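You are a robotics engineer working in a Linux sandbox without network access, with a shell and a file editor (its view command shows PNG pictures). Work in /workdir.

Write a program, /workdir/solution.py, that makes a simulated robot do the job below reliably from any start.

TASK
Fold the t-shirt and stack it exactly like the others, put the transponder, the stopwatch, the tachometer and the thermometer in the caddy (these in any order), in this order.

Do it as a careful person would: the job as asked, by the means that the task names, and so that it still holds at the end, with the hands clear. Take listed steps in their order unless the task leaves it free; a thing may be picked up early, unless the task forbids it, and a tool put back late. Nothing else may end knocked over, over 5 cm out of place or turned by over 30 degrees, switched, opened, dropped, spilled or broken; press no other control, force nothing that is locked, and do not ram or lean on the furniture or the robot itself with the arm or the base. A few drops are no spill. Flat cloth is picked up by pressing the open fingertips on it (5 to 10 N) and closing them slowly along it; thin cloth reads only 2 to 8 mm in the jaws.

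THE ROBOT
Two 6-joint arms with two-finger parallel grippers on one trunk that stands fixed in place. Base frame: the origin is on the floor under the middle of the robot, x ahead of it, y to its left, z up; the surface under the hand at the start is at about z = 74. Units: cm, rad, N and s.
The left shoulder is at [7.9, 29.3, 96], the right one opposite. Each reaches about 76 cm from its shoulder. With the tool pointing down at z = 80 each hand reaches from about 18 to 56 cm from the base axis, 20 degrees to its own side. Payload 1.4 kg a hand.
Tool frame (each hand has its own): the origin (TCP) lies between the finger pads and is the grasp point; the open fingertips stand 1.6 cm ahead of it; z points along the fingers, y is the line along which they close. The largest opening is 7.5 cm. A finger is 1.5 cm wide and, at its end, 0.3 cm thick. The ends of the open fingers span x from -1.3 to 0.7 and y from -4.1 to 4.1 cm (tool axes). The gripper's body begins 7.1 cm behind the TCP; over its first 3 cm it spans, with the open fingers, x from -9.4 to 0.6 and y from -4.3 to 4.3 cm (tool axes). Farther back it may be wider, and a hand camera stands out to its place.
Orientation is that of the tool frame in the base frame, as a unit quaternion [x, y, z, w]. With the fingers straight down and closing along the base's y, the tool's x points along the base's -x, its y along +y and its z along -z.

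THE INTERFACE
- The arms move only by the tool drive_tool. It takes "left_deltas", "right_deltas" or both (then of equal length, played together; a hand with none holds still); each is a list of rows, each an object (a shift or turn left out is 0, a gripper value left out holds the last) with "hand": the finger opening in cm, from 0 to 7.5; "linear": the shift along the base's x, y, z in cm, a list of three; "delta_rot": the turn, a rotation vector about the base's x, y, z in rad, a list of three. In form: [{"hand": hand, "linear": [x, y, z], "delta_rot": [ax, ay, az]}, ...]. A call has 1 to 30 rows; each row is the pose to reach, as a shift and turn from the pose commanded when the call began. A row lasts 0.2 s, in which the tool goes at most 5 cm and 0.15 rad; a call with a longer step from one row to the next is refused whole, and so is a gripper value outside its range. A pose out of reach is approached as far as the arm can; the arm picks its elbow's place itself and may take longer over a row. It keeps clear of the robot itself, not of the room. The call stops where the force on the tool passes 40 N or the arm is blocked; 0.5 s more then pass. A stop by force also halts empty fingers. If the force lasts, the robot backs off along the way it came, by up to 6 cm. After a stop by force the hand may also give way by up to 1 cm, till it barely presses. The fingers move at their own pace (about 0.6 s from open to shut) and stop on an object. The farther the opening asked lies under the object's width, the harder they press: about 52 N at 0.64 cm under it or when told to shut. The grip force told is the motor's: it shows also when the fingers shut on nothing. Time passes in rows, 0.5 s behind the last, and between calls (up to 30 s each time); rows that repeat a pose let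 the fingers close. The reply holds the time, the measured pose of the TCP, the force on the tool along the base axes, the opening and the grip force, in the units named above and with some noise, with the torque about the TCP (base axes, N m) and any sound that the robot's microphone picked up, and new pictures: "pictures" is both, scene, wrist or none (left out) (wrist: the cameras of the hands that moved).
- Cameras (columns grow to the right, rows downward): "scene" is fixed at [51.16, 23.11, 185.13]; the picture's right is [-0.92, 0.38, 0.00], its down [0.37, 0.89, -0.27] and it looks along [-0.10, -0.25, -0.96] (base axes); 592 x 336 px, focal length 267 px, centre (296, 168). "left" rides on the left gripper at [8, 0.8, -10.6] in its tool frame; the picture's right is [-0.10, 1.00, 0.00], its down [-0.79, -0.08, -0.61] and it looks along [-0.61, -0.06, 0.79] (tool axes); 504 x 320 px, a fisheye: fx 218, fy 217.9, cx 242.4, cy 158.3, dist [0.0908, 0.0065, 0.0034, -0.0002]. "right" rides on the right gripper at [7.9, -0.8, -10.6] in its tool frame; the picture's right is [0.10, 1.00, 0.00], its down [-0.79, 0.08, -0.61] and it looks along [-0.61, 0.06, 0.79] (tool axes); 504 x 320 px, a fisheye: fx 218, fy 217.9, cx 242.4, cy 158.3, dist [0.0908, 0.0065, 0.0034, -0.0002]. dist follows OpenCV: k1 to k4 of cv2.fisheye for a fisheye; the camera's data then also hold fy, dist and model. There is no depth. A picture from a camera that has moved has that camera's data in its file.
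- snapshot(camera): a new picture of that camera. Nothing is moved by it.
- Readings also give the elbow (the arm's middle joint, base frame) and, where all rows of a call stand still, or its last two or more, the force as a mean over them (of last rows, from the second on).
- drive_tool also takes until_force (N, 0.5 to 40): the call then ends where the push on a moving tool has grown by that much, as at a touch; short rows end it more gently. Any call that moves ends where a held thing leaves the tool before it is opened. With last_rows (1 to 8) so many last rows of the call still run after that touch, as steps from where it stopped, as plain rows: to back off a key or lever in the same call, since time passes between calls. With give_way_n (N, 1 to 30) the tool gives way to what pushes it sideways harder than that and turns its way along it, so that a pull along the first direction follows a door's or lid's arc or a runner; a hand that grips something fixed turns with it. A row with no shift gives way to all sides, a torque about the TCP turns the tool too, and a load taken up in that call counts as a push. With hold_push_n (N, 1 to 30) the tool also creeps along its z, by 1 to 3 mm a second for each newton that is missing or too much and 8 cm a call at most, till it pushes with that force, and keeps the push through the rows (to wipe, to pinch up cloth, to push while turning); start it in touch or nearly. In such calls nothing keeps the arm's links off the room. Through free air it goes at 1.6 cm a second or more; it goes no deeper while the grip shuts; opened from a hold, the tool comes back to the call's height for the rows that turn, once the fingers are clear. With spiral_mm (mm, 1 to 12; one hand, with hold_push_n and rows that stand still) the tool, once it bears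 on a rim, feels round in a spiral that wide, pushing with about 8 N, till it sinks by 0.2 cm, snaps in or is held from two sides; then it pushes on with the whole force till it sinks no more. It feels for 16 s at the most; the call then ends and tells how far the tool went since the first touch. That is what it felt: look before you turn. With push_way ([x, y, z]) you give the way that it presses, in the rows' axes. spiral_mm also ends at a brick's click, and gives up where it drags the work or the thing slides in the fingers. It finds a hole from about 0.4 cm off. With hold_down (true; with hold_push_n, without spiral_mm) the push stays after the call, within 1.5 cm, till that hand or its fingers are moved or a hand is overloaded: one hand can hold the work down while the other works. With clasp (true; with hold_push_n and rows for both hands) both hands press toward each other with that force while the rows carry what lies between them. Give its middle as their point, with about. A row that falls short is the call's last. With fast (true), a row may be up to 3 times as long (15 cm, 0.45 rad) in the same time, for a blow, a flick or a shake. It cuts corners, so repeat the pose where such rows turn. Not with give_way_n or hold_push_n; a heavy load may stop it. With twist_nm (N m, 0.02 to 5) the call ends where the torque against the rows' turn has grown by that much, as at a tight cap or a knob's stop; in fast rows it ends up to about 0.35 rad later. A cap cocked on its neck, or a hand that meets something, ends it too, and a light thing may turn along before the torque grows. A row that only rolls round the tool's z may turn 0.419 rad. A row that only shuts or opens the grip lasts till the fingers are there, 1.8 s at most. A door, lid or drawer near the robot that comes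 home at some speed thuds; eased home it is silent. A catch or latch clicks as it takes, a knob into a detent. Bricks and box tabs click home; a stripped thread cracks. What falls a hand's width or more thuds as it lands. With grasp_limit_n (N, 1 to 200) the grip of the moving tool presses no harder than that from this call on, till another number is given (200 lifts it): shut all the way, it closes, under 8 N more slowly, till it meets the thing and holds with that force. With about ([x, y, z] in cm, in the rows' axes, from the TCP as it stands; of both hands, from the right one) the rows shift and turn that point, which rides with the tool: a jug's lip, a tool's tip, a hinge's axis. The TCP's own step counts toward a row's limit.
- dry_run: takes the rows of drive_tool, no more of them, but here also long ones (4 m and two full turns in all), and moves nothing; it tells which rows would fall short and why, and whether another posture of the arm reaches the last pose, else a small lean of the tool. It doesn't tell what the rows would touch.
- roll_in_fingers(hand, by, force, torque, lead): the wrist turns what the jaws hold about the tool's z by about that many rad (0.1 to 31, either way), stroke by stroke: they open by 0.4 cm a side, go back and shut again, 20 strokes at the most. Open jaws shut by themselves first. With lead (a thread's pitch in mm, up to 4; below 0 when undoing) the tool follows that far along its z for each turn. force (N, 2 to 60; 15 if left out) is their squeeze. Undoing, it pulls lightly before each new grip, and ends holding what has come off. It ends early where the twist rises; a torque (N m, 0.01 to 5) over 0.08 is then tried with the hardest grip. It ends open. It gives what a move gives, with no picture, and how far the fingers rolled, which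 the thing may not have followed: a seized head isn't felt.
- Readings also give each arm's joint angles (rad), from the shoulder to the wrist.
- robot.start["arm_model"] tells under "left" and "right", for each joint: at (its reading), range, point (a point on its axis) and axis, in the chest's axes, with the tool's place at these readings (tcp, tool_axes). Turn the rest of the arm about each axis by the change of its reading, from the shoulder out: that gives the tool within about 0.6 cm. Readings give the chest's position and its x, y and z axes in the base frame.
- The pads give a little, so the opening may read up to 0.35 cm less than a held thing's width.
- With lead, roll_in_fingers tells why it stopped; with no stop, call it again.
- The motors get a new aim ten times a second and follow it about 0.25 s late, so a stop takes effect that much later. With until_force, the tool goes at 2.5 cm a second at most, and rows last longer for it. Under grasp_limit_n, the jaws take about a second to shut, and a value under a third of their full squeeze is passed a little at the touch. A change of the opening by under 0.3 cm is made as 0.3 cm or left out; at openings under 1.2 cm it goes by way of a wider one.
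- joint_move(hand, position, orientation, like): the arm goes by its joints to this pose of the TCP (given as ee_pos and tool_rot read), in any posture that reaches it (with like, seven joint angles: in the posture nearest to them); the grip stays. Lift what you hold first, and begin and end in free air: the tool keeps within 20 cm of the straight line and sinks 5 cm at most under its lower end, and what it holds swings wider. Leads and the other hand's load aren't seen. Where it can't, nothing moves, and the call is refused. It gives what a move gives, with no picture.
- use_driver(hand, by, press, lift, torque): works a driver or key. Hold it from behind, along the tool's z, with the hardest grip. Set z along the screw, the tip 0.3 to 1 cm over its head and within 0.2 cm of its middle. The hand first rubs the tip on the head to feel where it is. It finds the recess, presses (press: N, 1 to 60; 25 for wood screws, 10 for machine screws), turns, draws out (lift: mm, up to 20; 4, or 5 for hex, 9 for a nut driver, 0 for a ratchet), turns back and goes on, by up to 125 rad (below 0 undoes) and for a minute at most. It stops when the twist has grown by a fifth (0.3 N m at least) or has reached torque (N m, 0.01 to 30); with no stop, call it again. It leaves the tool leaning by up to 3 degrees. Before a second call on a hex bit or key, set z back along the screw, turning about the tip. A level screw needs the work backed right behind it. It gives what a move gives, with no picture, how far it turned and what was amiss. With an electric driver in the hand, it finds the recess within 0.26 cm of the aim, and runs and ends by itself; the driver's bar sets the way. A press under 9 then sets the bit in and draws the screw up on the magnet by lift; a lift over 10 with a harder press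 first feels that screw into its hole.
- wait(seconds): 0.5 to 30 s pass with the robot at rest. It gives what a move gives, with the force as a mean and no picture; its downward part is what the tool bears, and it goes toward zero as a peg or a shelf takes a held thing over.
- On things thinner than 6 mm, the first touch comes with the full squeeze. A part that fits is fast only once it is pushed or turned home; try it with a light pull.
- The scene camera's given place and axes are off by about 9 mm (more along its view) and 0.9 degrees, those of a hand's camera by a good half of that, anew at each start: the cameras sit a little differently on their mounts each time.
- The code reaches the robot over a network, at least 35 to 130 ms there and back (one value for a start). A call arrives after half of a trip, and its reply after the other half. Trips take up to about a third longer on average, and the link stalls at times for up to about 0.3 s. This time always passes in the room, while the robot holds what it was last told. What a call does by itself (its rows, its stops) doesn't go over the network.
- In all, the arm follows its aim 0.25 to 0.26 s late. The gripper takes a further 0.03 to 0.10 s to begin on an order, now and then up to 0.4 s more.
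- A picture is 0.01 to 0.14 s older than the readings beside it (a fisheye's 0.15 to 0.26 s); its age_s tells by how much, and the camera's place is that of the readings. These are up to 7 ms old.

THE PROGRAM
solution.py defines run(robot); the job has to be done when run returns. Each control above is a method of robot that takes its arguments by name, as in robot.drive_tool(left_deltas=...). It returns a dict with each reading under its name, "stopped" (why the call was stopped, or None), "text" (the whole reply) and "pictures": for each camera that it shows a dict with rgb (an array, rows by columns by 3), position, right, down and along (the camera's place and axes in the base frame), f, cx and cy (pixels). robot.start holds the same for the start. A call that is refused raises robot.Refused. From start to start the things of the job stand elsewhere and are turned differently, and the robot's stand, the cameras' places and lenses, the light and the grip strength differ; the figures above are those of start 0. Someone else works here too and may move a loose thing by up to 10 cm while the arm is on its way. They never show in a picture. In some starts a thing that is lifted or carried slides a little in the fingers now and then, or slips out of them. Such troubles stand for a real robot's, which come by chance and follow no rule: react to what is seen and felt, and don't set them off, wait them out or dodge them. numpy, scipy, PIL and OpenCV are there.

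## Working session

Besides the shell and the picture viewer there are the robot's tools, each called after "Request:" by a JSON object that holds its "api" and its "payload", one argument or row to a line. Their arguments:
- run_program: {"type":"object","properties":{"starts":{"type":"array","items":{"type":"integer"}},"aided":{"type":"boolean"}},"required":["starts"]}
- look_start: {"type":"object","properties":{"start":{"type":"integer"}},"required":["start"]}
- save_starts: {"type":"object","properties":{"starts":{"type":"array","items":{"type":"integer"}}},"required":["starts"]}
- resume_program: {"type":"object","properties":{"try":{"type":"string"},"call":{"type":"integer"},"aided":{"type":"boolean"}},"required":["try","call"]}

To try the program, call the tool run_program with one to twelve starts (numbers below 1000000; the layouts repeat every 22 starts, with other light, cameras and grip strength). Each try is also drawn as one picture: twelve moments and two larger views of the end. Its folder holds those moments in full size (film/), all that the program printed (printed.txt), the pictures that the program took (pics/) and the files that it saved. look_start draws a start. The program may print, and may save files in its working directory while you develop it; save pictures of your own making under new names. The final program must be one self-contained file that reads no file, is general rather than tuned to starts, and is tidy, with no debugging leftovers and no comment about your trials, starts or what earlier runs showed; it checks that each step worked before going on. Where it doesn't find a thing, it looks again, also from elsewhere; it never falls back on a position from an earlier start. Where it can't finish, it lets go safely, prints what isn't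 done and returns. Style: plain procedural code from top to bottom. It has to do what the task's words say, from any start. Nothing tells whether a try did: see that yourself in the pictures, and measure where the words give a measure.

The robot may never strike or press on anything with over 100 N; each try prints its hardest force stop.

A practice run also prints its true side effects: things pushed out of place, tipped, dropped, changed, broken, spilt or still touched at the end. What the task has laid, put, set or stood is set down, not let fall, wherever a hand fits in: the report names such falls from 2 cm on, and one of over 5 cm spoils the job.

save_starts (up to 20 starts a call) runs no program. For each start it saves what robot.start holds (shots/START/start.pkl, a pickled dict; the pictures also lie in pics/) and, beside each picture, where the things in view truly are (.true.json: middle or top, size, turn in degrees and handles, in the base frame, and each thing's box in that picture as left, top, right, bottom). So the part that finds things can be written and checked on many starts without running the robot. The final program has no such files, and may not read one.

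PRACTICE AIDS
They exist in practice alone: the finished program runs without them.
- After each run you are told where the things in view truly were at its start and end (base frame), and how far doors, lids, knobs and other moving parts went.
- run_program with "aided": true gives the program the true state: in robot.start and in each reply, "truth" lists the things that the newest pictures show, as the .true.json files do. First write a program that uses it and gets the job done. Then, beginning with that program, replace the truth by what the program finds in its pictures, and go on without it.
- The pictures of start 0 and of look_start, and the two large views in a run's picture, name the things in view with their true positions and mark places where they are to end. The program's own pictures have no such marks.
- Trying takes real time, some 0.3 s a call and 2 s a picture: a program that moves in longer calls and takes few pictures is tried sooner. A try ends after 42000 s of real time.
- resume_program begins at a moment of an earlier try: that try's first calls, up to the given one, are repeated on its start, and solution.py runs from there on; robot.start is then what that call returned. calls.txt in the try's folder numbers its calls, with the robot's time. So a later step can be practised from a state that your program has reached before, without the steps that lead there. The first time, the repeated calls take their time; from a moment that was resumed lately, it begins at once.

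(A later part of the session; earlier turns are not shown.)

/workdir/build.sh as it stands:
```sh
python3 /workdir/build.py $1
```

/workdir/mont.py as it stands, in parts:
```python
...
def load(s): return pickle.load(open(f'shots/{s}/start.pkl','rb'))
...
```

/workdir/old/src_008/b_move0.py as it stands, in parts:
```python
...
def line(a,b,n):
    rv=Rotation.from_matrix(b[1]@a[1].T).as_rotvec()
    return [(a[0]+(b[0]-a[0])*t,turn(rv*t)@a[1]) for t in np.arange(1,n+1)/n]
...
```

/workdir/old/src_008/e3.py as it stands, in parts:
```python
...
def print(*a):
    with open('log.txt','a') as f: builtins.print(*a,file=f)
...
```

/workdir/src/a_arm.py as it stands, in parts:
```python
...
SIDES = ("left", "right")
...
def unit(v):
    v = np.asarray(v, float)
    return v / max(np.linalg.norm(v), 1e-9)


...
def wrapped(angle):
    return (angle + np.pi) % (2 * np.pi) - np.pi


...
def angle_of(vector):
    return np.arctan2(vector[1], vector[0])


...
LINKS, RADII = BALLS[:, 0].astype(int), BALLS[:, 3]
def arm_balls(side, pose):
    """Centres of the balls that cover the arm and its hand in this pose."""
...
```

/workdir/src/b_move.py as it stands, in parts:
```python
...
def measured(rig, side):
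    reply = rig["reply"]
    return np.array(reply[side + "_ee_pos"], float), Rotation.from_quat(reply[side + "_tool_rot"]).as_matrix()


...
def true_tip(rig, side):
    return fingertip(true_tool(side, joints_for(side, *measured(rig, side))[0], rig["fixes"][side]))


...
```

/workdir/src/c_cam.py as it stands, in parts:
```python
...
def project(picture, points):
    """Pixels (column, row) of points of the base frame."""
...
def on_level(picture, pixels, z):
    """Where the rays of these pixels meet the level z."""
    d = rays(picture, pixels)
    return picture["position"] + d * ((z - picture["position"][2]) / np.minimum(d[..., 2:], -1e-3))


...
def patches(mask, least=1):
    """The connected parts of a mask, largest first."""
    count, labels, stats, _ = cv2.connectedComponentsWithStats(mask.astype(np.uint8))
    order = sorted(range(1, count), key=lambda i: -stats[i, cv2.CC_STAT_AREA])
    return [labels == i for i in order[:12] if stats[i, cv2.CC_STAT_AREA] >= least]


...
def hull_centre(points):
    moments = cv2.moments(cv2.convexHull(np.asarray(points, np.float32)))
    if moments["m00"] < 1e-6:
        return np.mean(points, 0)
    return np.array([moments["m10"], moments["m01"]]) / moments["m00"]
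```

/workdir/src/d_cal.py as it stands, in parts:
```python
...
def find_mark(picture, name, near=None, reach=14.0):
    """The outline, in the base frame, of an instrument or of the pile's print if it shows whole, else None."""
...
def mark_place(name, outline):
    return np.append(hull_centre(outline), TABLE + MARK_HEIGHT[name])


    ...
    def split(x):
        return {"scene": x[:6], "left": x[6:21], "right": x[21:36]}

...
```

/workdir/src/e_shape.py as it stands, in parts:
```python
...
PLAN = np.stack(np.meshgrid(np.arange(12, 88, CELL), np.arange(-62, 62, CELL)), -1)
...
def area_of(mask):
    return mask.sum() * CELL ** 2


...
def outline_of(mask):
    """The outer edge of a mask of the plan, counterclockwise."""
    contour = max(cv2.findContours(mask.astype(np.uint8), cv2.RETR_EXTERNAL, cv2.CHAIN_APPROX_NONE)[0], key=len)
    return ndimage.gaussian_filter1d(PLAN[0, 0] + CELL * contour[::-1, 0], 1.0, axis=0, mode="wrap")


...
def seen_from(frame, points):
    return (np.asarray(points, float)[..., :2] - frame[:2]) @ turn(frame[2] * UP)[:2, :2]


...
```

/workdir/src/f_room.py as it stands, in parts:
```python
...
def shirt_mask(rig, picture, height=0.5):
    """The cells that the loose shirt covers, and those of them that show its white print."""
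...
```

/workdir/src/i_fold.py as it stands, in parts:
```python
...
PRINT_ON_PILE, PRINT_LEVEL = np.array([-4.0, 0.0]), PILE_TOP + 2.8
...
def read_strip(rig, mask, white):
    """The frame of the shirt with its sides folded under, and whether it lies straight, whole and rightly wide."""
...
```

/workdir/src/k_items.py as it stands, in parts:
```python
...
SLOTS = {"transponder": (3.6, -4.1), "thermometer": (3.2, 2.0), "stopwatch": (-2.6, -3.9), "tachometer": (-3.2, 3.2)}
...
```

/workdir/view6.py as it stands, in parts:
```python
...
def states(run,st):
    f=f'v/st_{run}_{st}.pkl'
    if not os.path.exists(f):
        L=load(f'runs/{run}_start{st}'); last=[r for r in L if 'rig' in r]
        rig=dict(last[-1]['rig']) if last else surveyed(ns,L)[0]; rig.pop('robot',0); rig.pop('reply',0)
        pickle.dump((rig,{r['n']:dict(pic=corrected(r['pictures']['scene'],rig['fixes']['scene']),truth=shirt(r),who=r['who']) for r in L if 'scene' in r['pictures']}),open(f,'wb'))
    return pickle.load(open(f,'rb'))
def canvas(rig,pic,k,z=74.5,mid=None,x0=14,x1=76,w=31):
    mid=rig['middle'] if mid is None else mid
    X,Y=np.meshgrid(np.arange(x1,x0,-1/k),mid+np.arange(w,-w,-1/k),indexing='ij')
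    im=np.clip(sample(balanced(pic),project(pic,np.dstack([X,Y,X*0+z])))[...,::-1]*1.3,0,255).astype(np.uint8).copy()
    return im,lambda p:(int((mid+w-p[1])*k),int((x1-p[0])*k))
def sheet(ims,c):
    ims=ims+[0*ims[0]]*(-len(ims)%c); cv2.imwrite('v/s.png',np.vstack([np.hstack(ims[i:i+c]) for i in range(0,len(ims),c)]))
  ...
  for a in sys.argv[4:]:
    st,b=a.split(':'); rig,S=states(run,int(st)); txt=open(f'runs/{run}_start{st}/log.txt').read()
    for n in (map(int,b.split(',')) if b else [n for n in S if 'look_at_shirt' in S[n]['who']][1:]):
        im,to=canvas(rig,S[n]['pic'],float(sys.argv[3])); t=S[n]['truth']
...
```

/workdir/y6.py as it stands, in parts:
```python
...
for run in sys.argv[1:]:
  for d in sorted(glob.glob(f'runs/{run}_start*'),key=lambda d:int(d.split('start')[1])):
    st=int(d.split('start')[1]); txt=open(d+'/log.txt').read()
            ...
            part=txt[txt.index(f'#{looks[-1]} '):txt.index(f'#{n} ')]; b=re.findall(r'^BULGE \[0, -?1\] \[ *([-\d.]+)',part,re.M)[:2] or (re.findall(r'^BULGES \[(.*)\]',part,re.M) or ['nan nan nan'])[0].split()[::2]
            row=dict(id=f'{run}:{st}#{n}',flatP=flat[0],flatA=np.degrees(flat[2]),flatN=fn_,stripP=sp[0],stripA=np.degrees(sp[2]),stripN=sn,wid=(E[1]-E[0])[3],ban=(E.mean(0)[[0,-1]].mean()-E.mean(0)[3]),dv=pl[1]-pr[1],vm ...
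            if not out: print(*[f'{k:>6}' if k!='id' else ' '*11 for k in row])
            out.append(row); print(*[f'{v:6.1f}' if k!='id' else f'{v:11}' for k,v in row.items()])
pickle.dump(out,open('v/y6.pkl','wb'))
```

```bash
cd /workdir; cat > y7.py <<'E'
# print pose by its base line: original pile, strips and stacks
from view6 import *
import glob
T={r['id']:r for r in pickle.load(open('v/y6.pkl','rb'))}
def base(pts):
    h=cv2.convexHull(np.asarray(pts,np.float32))[:,0]; D=spatial.distance.cdist(h,h); i,j=np.unravel_index(D.argmax(),D.shape); d=h[i]-h[j]
    return hull_centre(h),(np.degrees(angle_of(d))+90)%180-90,D.max(),cv2.contourArea(h)
def mom(pts):
    m=cv2.moments(cv2.convexHull(np.asarray(pts,np.float32))); return np.degrees(0.5*np.arctan2(2*m['mu11'],m['mu20']-m['mu02']))
def onpile(pic,P,z):
    o=find_mark(pic,'print',P)
    if o is None: return None
    return seen_from(P-[0,0,np.pi/2,0,0,0],on_level(pic,project(pic,np.insert(o,2,78,axis=1)),z))
def f(q): 
    if q is None: return ' '*36
    c,a,l,ar=base(q); return f'{c[0]:5.1f} {c[1]:5.1f} a{a:5.1f} m{mom(q):5.1f} l{l:4.1f} A{ar:3.0f}'
out={}
for run in ('025','026'):
  for d in sorted(glob.glob(f'runs/{run}_start*'),key=lambda d:int(d.split('start')[1])):
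    st=int(d.split('start')[1]); rig,S=states(run,st); P=np.array(rig['boxes']['pile']); looks=[]
    org=next((q for n in list(S)[:4] if (q:=onpile(S[n]['pic'],P,78.1)) is not None),None)
    for n,s in S.items():
        if 'look_at_shirt' in s['who']: looks.append(n)
        k=f'{run}:{st}#{n}'
        if k in T:
            m,w=shirt_mask(rig,S[looks[-1]]['pic'],1.2); fr,_=read_strip(rig,m,w); sp=seen_from(fr,PLAN[patches(w)[0]])
            q=next((q for j in [j for j in S if j>=n][:2] if (q:=onpile(S[j]['pic'],P,PRINT_LEVEL)) is not None),None)
            print(f'{k:12}',f(org),'|',f(sp),'|',f(q),'| neck',round(T[k]['neck'],1)); out[k]=(org,sp,q)
pickle.dump(out,open('v/y7.pkl','wb'))
E
export OMP_NUM_THREADS=1; python y7.py
```

```text
025:57#116    -0.4  -4.7 a  3.9 m  2.7 l13.3 A 72 |  -1.1  31.6 a  4.5 m  9.6 l13.3 A 66 |  -2.2  -2.7 a  8.4 m 12.9 l13.2 A 71 | neck 4.2
025:58#160    -0.1  -4.7 a  2.2 m  4.4 l13.3 A 73 |   0.1  31.0 a  0.3 m  8.8 l12.8 A 67 |  -0.5  -2.8 a -2.5 m -3.3 l13.9 A 77 | neck 0.4
025:58#256    -0.1  -4.7 a  2.2 m  4.4 l13.3 A 73 |   0.2  31.2 a  2.4 m 10.6 l12.8 A 65 |  -0.9  -2.8 a -2.5 m  0.7 l13.9 A 72 | neck 1.1
025:59#162    -0.4  -4.6 a  0.8 m  3.0 l13.3 A 73 |  -0.7  30.9 a  0.6 m  8.7 l13.8 A 71 |   0.6  -3.8 a  2.1 m  4.6 l12.8 A 70 | neck 1.8
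025:60#159    -0.2  -4.6 a -0.0 m  4.3 l13.4 A 71 |   1.5  31.5 a  2.3 m  8.0 l12.0 A 63 |   1.6  -2.5 a  9.4 m 12.3 l12.6 A 65 | neck 2.5
025:61#140    -0.2  -4.5 a  1.9 m  4.7 l13.1 A 70 |   0.1  31.9 a  2.9 m  5.5 l13.2 A 66 |   0.2  -2.4 a -1.2 m  3.3 l13.3 A 64 | neck 1.4
025:62#148                                        |   0.1  32.0 a  0.1 m  9.0 l13.1 A 70 |                                      | neck 0.4
025:63#231    -0.2  -4.5 a  2.4 m  2.4 l13.1 A 68 |   1.1  32.4 a -0.1 m  3.2 l13.4 A 69 |   1.3  -2.8 a -4.9 m -1.0 l12.7 A 68 | neck -1.7
025:64#174    -0.4  -4.6 a  0.4 m  2.5 l13.3 A 70 |   1.8  33.7 a  9.4 m 11.9 l12.6 A 66 |   1.4  -0.8 a -0.3 m  5.2 l13.6 A 67 | neck 1.4
025:65#243    -0.4  -4.3 a  2.0 m  3.4 l13.3 A 68 |   2.0  32.0 a  9.5 m 18.2 l12.7 A 65 |   2.3  -4.6 a  7.0 m 13.4 l12.5 A 59 | neck 1.4
025:66#145    -0.1  -4.7 a  5.4 m  3.6 l13.2 A 71 |  -0.4  30.9 a  3.5 m  9.3 l13.4 A 70 |  -0.5  -3.3 a  3.4 m  7.9 l13.9 A 74 | neck 1.2
025:67#144                                        |   0.1  31.1 a  3.0 m  5.9 l12.9 A 67 |  -1.2  -3.0 a  3.1 m  3.5 l13.1 A 66 | neck 2.1
025:67#208                                        |   0.7  32.8 a -0.6 m  3.2 l13.8 A 69 |                                      | neck 1.2
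025:67#290                                        |   0.6  33.0 a  3.9 m  5.4 l13.6 A 67 |                                      | neck 0.0
025:67#385                                        |  -0.6  31.3 a -0.9 m  2.4 l13.4 A 69 |  -1.3  -3.0 a  5.4 m  4.3 l12.7 A 66 | neck -0.4
025:67#494                                        |   0.1  31.7 a  4.0 m  6.9 l13.4 A 68 |                                      | neck 2.2
025:68#137    -0.2  -4.6 a  2.6 m  3.5 l13.1 A 68 |   0.4  32.5 a  3.0 m  4.2 l13.6 A 68 |   0.0  -2.0 a  4.2 m  8.2 l12.9 A 68 | neck 0.4
026:69#213    -0.0  -4.6 a  2.6 m  4.3 l13.2 A 71 |   2.3  32.5 a  9.6 m 12.5 l12.3 A 65 |                                      | neck nan
026:69#310    -0.0  -4.6 a  2.6 m  4.3 l13.2 A 71 |   2.4  32.0 a 10.2 m 17.2 l12.6 A 64 |   1.1  -3.8 a  6.5 m 10.3 l14.1 A 73 | neck 3.7
026:70#105    -0.7  -4.6 a  0.2 m  3.5 l13.5 A 73 |   2.1  31.8 a 19.2 m 20.2 l12.3 A 64 |                                      | neck 3.3
026:71#125    -0.3  -4.6 a -0.1 m  4.1 l13.3 A 71 |  -0.2  32.4 a  7.2 m 12.6 l13.0 A 68 |   0.9  -3.4 a -0.4 m  8.6 l12.5 A 65 | neck -1.5
026:72#142    -0.3  -4.6 a  5.4 m  4.1 l13.2 A 71 |   0.2  31.9 a  4.0 m  7.7 l13.5 A 71 |   1.1  -3.5 a  0.1 m  7.0 l12.7 A 73 | neck 0.6
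026:73#139    -0.6  -4.7 a  1.6 m  2.7 l13.3 A 72 |  -0.2  29.7 a  0.9 m  4.5 l14.1 A 73 |   1.1  -6.1 a  8.6 m  9.3 l12.6 A 68 | neck 1.4
026:74#129    -0.1  -4.7 a  0.4 m  2.7 l13.0 A 71 |  -0.2  32.3 a  5.0 m  6.5 l13.4 A 69 |   0.6  -1.1 a -2.1 m  2.6 l13.0 A 69 | neck -1.4
026:75#122    -0.4  -4.5 a  3.1 m  3.4 l13.4 A 71 |   0.3  31.8 a  5.9 m  9.4 l13.6 A 72 |   1.1  -3.7 a  1.3 m  2.6 l13.7 A 70 | neck -0.3
026:76#121    -0.5  -4.5 a -1.1 m  3.2 l13.5 A 73 |   0.5  31.8 a  7.5 m 15.0 l13.0 A 69 |  -1.0  -2.7 a 13.5 m 19.0 l13.8 A 66 | neck 6.3
026:77#123    -0.4  -4.6 a  1.7 m  2.8 l13.2 A 71 |  -0.4  30.6 a  2.0 m  8.2 l13.5 A 67 |  -1.4  -3.7 a  0.9 m  1.1 l13.4 A 67 | neck 1.7
026:78#172    -0.6  -4.5 a  3.6 m  3.2 l13.2 A 70 |   3.0  34.2 a 18.1 m 18.7 l12.6 A 65 |   2.4  -1.5 a 12.6 m 11.8 l12.7 A 63 | neck 4.0
026:87#163    -0.4  -4.7 a  1.0 m  2.0 l13.5 A 73 |  -0.2  32.6 a  4.8 m 11.6 l13.3 A 73 |  -1.2  -4.1 a  3.0 m  8.9 l13.4 A 69 | neck 2.9
026:89#148    -0.3  -4.5 a  4.3 m  3.7 l13.3 A 72 |  -0.4  32.0 a  5.3 m 12.6 l13.2 A 67 |  -1.6  -1.4 a  1.9 m  7.8 l13.5 A 65 | neck 2.6
```

```bash
cd /workdir; cat > y8.py <<'E'
from view6 import *
ims=[]
for a in sys.argv[1:]:
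    run,st,n=re.split('[:#]',a); st,n=int(st),int(n); rig,S=states(run,st); L=load(f'runs/{run}_start{st}',False)
    looks=[j for j,s in S.items() if 'look_at_shirt' in s['who'] and j<n][-2:]; row=[]
    fp=[r for r in L[looks[0]:looks[1]] if r['who'].endswith('/pinch')][-1]
    for j in looks:
        im,to=canvas(rig,S[j]['pic'],5,74.5,None,14,76,31)
        if j==looks[0]:
            for s in SIDES: cv2.circle(im,to(true_tip(dict(rig,reply=fp),s)),3,(0,255,0),-1)
            cv2.putText(im,a,(3,15),0,0.5,(0,0,0))
        else: im=im[55:255]
        row.append(im)
    ims.append(np.vstack(row))
sheet(ims,6)
E
export OMP_NUM_THREADS=1; python y8.py 026:69#213 026:69#310 026:70#105 026:78#172 025:65#243 025:64#174 025:60#159 026:76#121 026:72#142 026:71#125 026:89#148 026:87#163 026:74#129 026:75#122 026:77#123 025:61#140 025:68#137 025:63#231
```

```text
(no output)
```

View /workdir/v/s.png

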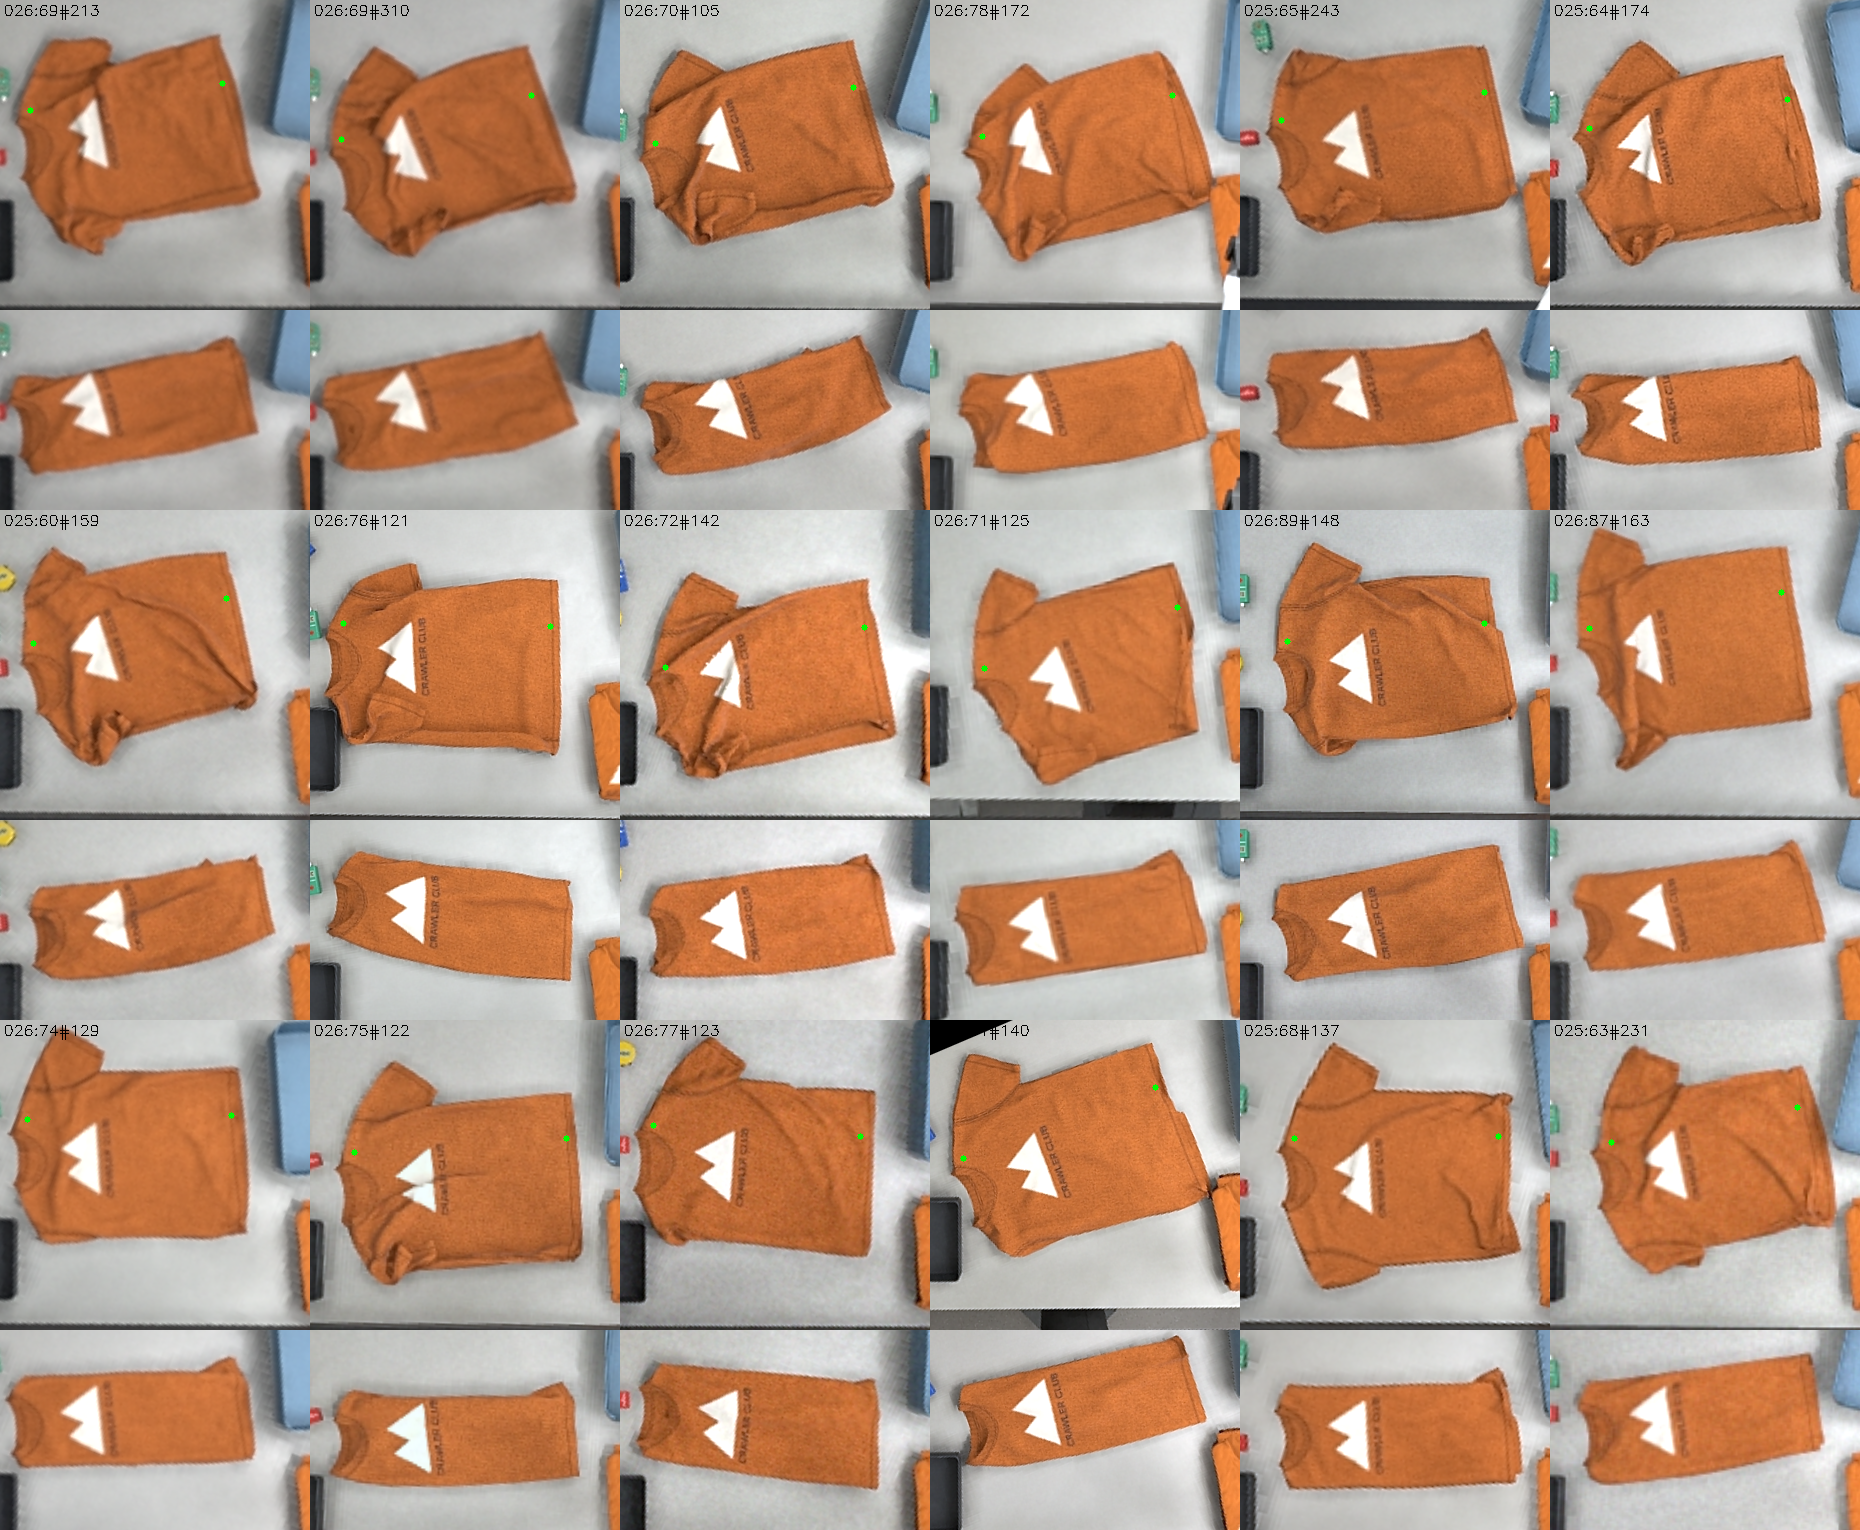

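```bash
cd /workdir; cat > y9.py <<'E'
# roll of the tube (print's distance from far body edge) after each lay, for face-up shirts
from view6 import *
import glob
for run in sys.argv[1:]:
  for d in sorted(glob.glob(f'runs/{run}_start*'),key=lambda d:int(d.split('start')[1])):
    st=int(d.split('start')[1]); rig,S=states(run,st); txt=open(d+'/log.txt').read(); line=[]; prev=0
    for n,s in S.items():
        if 'look_at_shirt' not in s['who']: continue
        part=txt[txt.index(f'#{prev} ') if prev else 0:txt.index(f'#{n} ')]; prev=n
        m=re.findall(r'^RELAY (\w+) .*? (True|False) cost',part,re.M); name=(m[-1][0]+('*' if m[-1][1]=='True' else '')) if m else ('STACK,' if 'STACKED' in part else '')+'open'
        mask,white=shirt_mask(rig,s['pic'],1.2 if name=='fold' else .5); p=patches(white); e=''
        if p and area_of(p[0])>38:
            pts=PLAN[p[0]]; mo=cv2.moments(cv2.convexHull(pts.astype(np.float32))); c=hull_centre(pts); a=0.5*np.arctan2(2*mo['mu11'],mo['mu20']-mo['mu02'])-0.058
            if name=='fold':
                fr,ok=read_strip(rig,mask,white); e=f'[{seen_from(fr,c)[0]:.1f},{np.degrees(wrapped(a-fr[2])):.0f}{"" if ok else " no"}]'
            elif abs(a)<0.8:
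                u,v=seen_from(np.array([*c,a]),outline_of(mask)).T; b=(v<-7)&(v>-12)
                if b.any(): e=f'({u[b].max():.0f},{u[b].min():.0f})'
        line.append(name+e)
    print(run,st,' '.join(line[1:]))
E
export OMP_NUM_THREADS=1; python y9.py 024 025 026
```

```text
024 45 open open open open(16,-18) open(9,-11) open open open open(14,-20) open(11,-10) open(17,-9) open open open open open open open(15,-12) open open(11,-10) open(17,-8)
024 46 open open open open open open(4,-17) open open open open(4,-19) open open open open open open open open open open(14,-18) open(8,-12) open open
024 47 open open open(17,-20) open open open open(17,-14) open(9,-12) open open open open open(15,-17) open open(11,-9) open(17,-10) open(9,-12) open(17,-12)
024 48 open open open open open open open(16,-17) open(7,-13)
024 49 open open open open open open open(14,-8) open open open open open open(18,-17) open open(12,-9)
024 50 open open open(15,-14) open open(12,-18) open(4,-17) open open open open open open open open open open open open open open open open open open
024 51 open open open(19,-18) open(19,-18) open open open(3,-25) open open open open open(26,-2) open open open open
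024 52 open open(18,-17) open open(17,-18) open(7,-12) open open open open(18,-18) open(19,-16) open(8,-10)
024 53 open open(17,-16) open(7,-12) open open open open(20,-17) open open open(14,-18) open(4,-20) open open open open open(14,-18) open(6,-14) open open(13,-19) open(6,-16)
024 54 open(21,-2) open open(16,-18) open open open(3,-23) open open(15,-19) open(8,-11) open(7,-11) open open(14,-19) open(8,-15) open(8,-16) open open open open(15,-16) open(15,-17) open(15,-7) open(17,-7) open open(16,-17) open(8,-13) open open(19,-5)
024 55 open open open open open(16,-17) open(17,-6) open(18,-6) open open(15,-17) open(7,-14) open open open open open open open(13,-18) open(6,-13) open open(16,-19)
024 56 open open(26,-22) open open(17,-17) open(9,-11) open(8,-11) open open(18,-20) open(7,-13) open open open open(14,-19) open(9,-11) open
025 57 open open open(16,-19) open(9,-10)
025 58 open open(18,-20) open open(16,-17) open(9,-11) open open open(18,-19) open(15,-18) open(9,-12)
025 59 open open(17,-18) open(6,-10) open open(17,-17) open open(13,-15) open open(17,-17) open(9,-10)
025 60 open open open open open(15,-18) open(6,-12)
025 61 open open open open(15,-17) open open(16,-16) open(8,-10)
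025 62 open open open open(17,-17) open(8,-12) open open(16,-17) open(9,-11)
025 63 open open open open open open open open open open open open(15,-17) open(15,-17) open(9,-12)
025 64 open open open open open(16,-17) open(5,-12) open open(17,-19) open(5,-13)
025 65 open open open open open open open(16,-13) open open(16,-18) open(5,-15)
025 66 open open open open open(16,-13) open(9,-11)
025 67 open open open open open open(15,-18) open(8,-10) open open open(16,-17) open(9,-10) open open open open(15,-16) open(8,-10) open open open(18,-19) open open(17,-18) open(9,-9) open open open open open(17,-18) open(9,-10) open
025 68 open open open open open(17,-18) open(9,-11)
026 69 open guess open side* side*(13,-20) fold side* guess side top side(14,-18) fold[2.3,9] STACK,open guess hem side side*(13,-17) fold[2.4,14]
026 70 open side* side*(14,-19) fold[2.1,17]
026 71 open top* guess open side*(15,-19) fold[-0.2,9]
026 72 open guess side*(18,-13) side* side*(13,-19) fold[0.2,4]
026 73 open guess side*(17,-17) fold[-0.2,1]
026 74 open top* hem* side(17,-16) fold[-0.2,3]
026 75 open top* side side*(15,-17) fold[0.3,6]
026 76 open guess side*(14,-18) fold[0.5,12]
026 77 open top* side(17,-16) fold[-0.4,5]
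026 78 open top* hem* side(16,-17) side* side*(11,-21) fold[3.0,15]
026 87 open guess open guess top hem* side(16,-18) fold[-0.2,8]
026 89 open guess open top* side(16,-15) top side(17,-15) fold[-0.4,9]
```

```bash
cd /workdir; cat res.py sub.py t6.py; grep -n "real=" runs/026_start75/log.txt | sed -n 88,104p | cut -c1-200
```

```text
# res.py try n 'python settings': builds solution.py for a resume from the snapshot n of that try
import sys,os,base64,pickle
from rd import *
os.system('sh build.sh')
r=load('runs/'+sys.argv[1],False)[int(sys.argv[2])]
open('solution.py','a').write(f"\nRIG={base64.b64encode(pickle.dumps(r['rig'])).decode()!r}\n{sys.argv[3]}\n"); print('own call',r['call'],r['who'])
def sub(f,a,b):
    f='/workdir/src/'+f; s=open(f).read(); assert s.count(a)==1,(f,s.count(a),a); open(f,'w').write(s.replace(a,b))
def fn(f,name,new):
    import re
    f='/workdir/src/'+f; s=open(f).read(); m=re.search(r'^def '+name+r'\(.*?(?=^\S|\Z)',s,re.S|re.M); assert m,name
    open(f,'w').write(s[:m.start()]+(new.strip('\n')+'\n\n\n' if new else '')+s[m.end():])
import sys,time,os; sys.path.insert(0,'/workdir')
import numpy as np,pickle
from fake import *
from replay import program
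ns=program(); globals().update({k:v for k,v in ns.items() if not k.startswith('__')})
ns['JOINT_STIFFNESS']*=1e3
V='-v' in sys.argv
if V: ns['note']=print
ns['peek']=ns['final_look']=lambda *r:True
ns['hanging_length']=lambda p,t:48; ns['find_pile']=lambda *a:None
ns['take_picture']=lambda r,c:r['robot'].start['pictures']['scene']
ns['find_mark']=lambda *a:None; ns['bulge']=lambda rig,p,w:(3.0,np.random.uniform(-8,9))
def poly(fr,P): return covered(placed(fr,np.array(P,float)))
for st in map(int,[a for a in sys.argv[1:] if a!='-v']):
    f,rig=true_rig(ns,st); rng=np.random.default_rng(st+int(os.environ.get('SEED',0))); y=rig['middle']; [rig['boxes'].pop(n) for n in SLOTS if rig['boxes'][n][1]<y+30]; ns['variant'](st)
    rig['lays left']=12; P=rig['boxes']['pile']; rig['boxes']['basket']=(P[0]+31.5,P[1]+1,0,15.5,12,84.5)
    S=dict(mask=np.linalg.norm(PLAN-[44,y],axis=2)<11,white=np.zeros(PLAN.shape[:2],bool),k=0,seq=[])
    print('--',st,'middle',round(y,1),'pile',np.array(P[:3]))
    def sm(rig,p,h=0):
        if rig['shut on cloth']:
            h=list(rig['shut on cloth'])[0]; return poly(np.array([47,y,0]),[[-6,-14*SIGN[h]],[6,-14*SIGN[h]],[6,20*SIGN[h]],[-6,20*SIGN[h]]]),None
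        return S['mask'],S['white']
    def put(fr,up,shape=SHIRT): S.update(fr=fr,up=up,mask=poly(fr,shape),white=poly(fr,CORNERS*4+[0,29])&bool(up))
    def ou(rig,h):
        if os.environ.get('OPEN'): open_up(rig,h)
        else: let_go(rig,{h:0})
        a=rng.choice([np.pi/2,-np.pi/2])+rng.uniform(-.2,.2); put(np.r_[[44,y]-placed([0,0,a],[0,23]),a],rng.integers(2),DOUBLED[1] if a>0 else SHIRT); S['seq'].append(f"{a:.1f}")
    def la(rig,lay):
        t=f.r['t']; ok=lay_anew(rig,lay); S['seq'].append(f"{lay['name']}{'*'*int(lay['over'])}({f.r['t']-t:.0f})")
        if not ok: print('   NO LAY',S['fr']); return False
        put(np.array([66,y+2,np.pi/2]) if lay['name']=='top' else np.array([24,y-2,-np.pi/2]) if lay['name']=='hem' else rig['place'],bool(S['up'])!=lay['over'],np.clip(SHIRT,[-9.8,0],[9.8,99]) if lay['name']=='fold' else SHIRT); return True
    def ln(rig,c):
        square_up(rig); print_offset(rig,ns['take_picture'](rig,0)); S['k']+=1; return S['k']>1-st%2 or not os.environ.get('OPEN')
    ns.update(shirt_mask=sm,open_up=ou,lay_anew=la,lies_neatly=ln)
    t=time.time()
    try: ns['fold_shirt'](rig)
    except GivenUp as e: print('   GIVEN UP',e)
    print('   sim',f.r['t'],'cpu',round(time.time()-t,1),*S['seq'])
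121:#88 t=235.7 real=2574 stack_strip/glide L[ 41.  -27.2 107. ] F[ 5 -7  3] g0.6/18 R[ 40.9 -40.4 107.4] F[-4  3 -3] g0.3/52 
122:#89 t=240.8 real=2725 stack_strip/glide L[ 21.4 -27.4  82.8] F[-4  8  0] g0.5/52 R[ 20.9 -39.9  82.4] F[0 0 0] g0.3/52 
123:#90 t=243.0 real=2782 stack_strip/let_go L[ 21.6 -22.7  92. ] F[-4  5 -2] g2.4/0 R[ 21.8 -44.2  92. ] F[-2  2 -1] g2.4/0 
125:#91 t=246.8 real=2785 lies_neatly/square_up/look_along_edge/withdraw L[ 22.   45.6 100.9] F[-2 -2 -3] g2.4/0 R[ 28.  -21.9  94. ] F[-4 -2 -1] g7.45/0 
126:#92 t=247.9 real=2786 lies_neatly/square_up/look_along_edge/settle 
127:#93 t=None real=2787 lies_neatly/square_up/look_along_edge 
129:#94 t=249.8 real=2789 lies_neatly/square_up/look_along_edge/withdraw L[ 22.   45.7 100.9] F[-1 -1  0] g2.4/0 R[ 27.4 -43.   94. ] F[-4  1 -2] g7.45/0 
130:#95 t=250.9 real=2789 lies_neatly/square_up/look_along_edge/settle 
131:#96 t=None real=2790 lies_neatly/square_up/look_along_edge 
133:#97 t=256.6 real=2819 lies_neatly/square_up/brush_in R[ 35.4 -43.7  80.4] F[ 1 -1  0] g5.45/0 
134:#98 t=258.4 real=2850 lies_neatly/square_up/brush_in R[ 35.1 -47.7  88.3] F[ 0  0 -2] g5.45/0 
135:#99 t=261.5 real=2852 lies_neatly/square_up/look_along_edge/withdraw L[ 22.   45.8 100.9] F[ 0  0 -1] g2.4/0 R[ 28. -22.  94.] F[0 0 0] g7.45/0 
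136:#100 t=262.6 real=2853 lies_neatly/square_up/look_along_edge/settle 
137:#101 t=None real=2854 lies_neatly/square_up/look_along_edge 
139:#102 t=264.5 real=2855 lies_neatly/square_up/look_along_edge/withdraw L[ 22.   45.8 100.9] F[ 0 -1 -1] g2.4/0 R[ 27.4 -43.1  94.1] F[-3  2 -1] g7.45/0 
140:#103 t=265.7 real=2856 lies_neatly/square_up/look_along_edge/settle 
141:#104 t=None real=2857 lies_neatly/square_up/look_along_edge 
```

```bash
cd /workdir; cat > a3.py <<'E'
from view6 import *
import glob
rows=[]
for d in sorted(glob.glob('runs/02[56]_start*')):
    run,st=d[5:8],int(d.split('start')[1]); rig,S=states(run,st); L=load(d,False)
    for n,s in S.items():
        if 'look_at_instr' not in s['who']: continue
        r=[r for r in L[:n] if 'left_ee_pos' in r][-1]; pic=s['pic']; B=arm_balls('left',measured(dict(reply=r),'left'))
        for name in SLOTS:
            o=find_mark(pic,name)
            if o is None: continue
            c=mark_place(name,o); cl=(np.linalg.norm(np.cross(B-pic['position'],unit(c-pic['position'])),axis=1)-RADII).min()
            rows.append((name,f'{run}:{st}#{n}',cl,cv2.contourArea(o)))
for name in SLOTS:
    R=[r for r in rows if r[0]==name]; a=np.array([r[3] for r in R if r[2]>5]); print(name,len(a),np.percentile(a,[0,1,5,50,95,100]).round(1))
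    seen=set()
    for r in sorted(R,key=lambda r:r[2]):
        k=(r[1].split('#')[0],round(r[2]))
        if r[2]<4 and k not in seen: seen.add(k); print('    ',r[1],round(r[2],1),round(r[3],1))
E
export OMP_NUM_THREADS=1; python a3.py
```

```text
transponder 198 [ 5.   5.4  6.1  8.9 13.4 14.3]
     026:78#251 -0.4 5.7
     026:89#201 0.9 11.0
     025:65#404 1.1 10.4
     025:65#269 1.5 6.0
     025:68#152 3.3 11.8
thermometer 222 [12.4 12.4 13.8 16.2 18.4 19. ]
     026:78#251 0.6 14.0
     026:89#201 3.4 15.7
     026:89#174 3.8 16.8
stopwatch 207 [15.2 15.3 15.5 18.3 23.2 24.7]
     026:89#186 0.1 9.1
     025:68#210 0.2 23.1
     025:65#326 0.7 9.8
     026:75#199 0.8 13.3
     025:60#222 1.5 23.1
     025:60#235 1.7 22.0
     026:87#259 3.8 26.5
     025:65#310 3.8 17.4
     025:64#238 3.9 19.0
     025:63#280 3.9 26.2
tachometer 177 [ 9.5  9.6 10.  19.4 26.8 29.5]
     026:75#199 2.7 25.8
     025:68#189 2.8 26.4
     025:60#235 3.5 28.9
```

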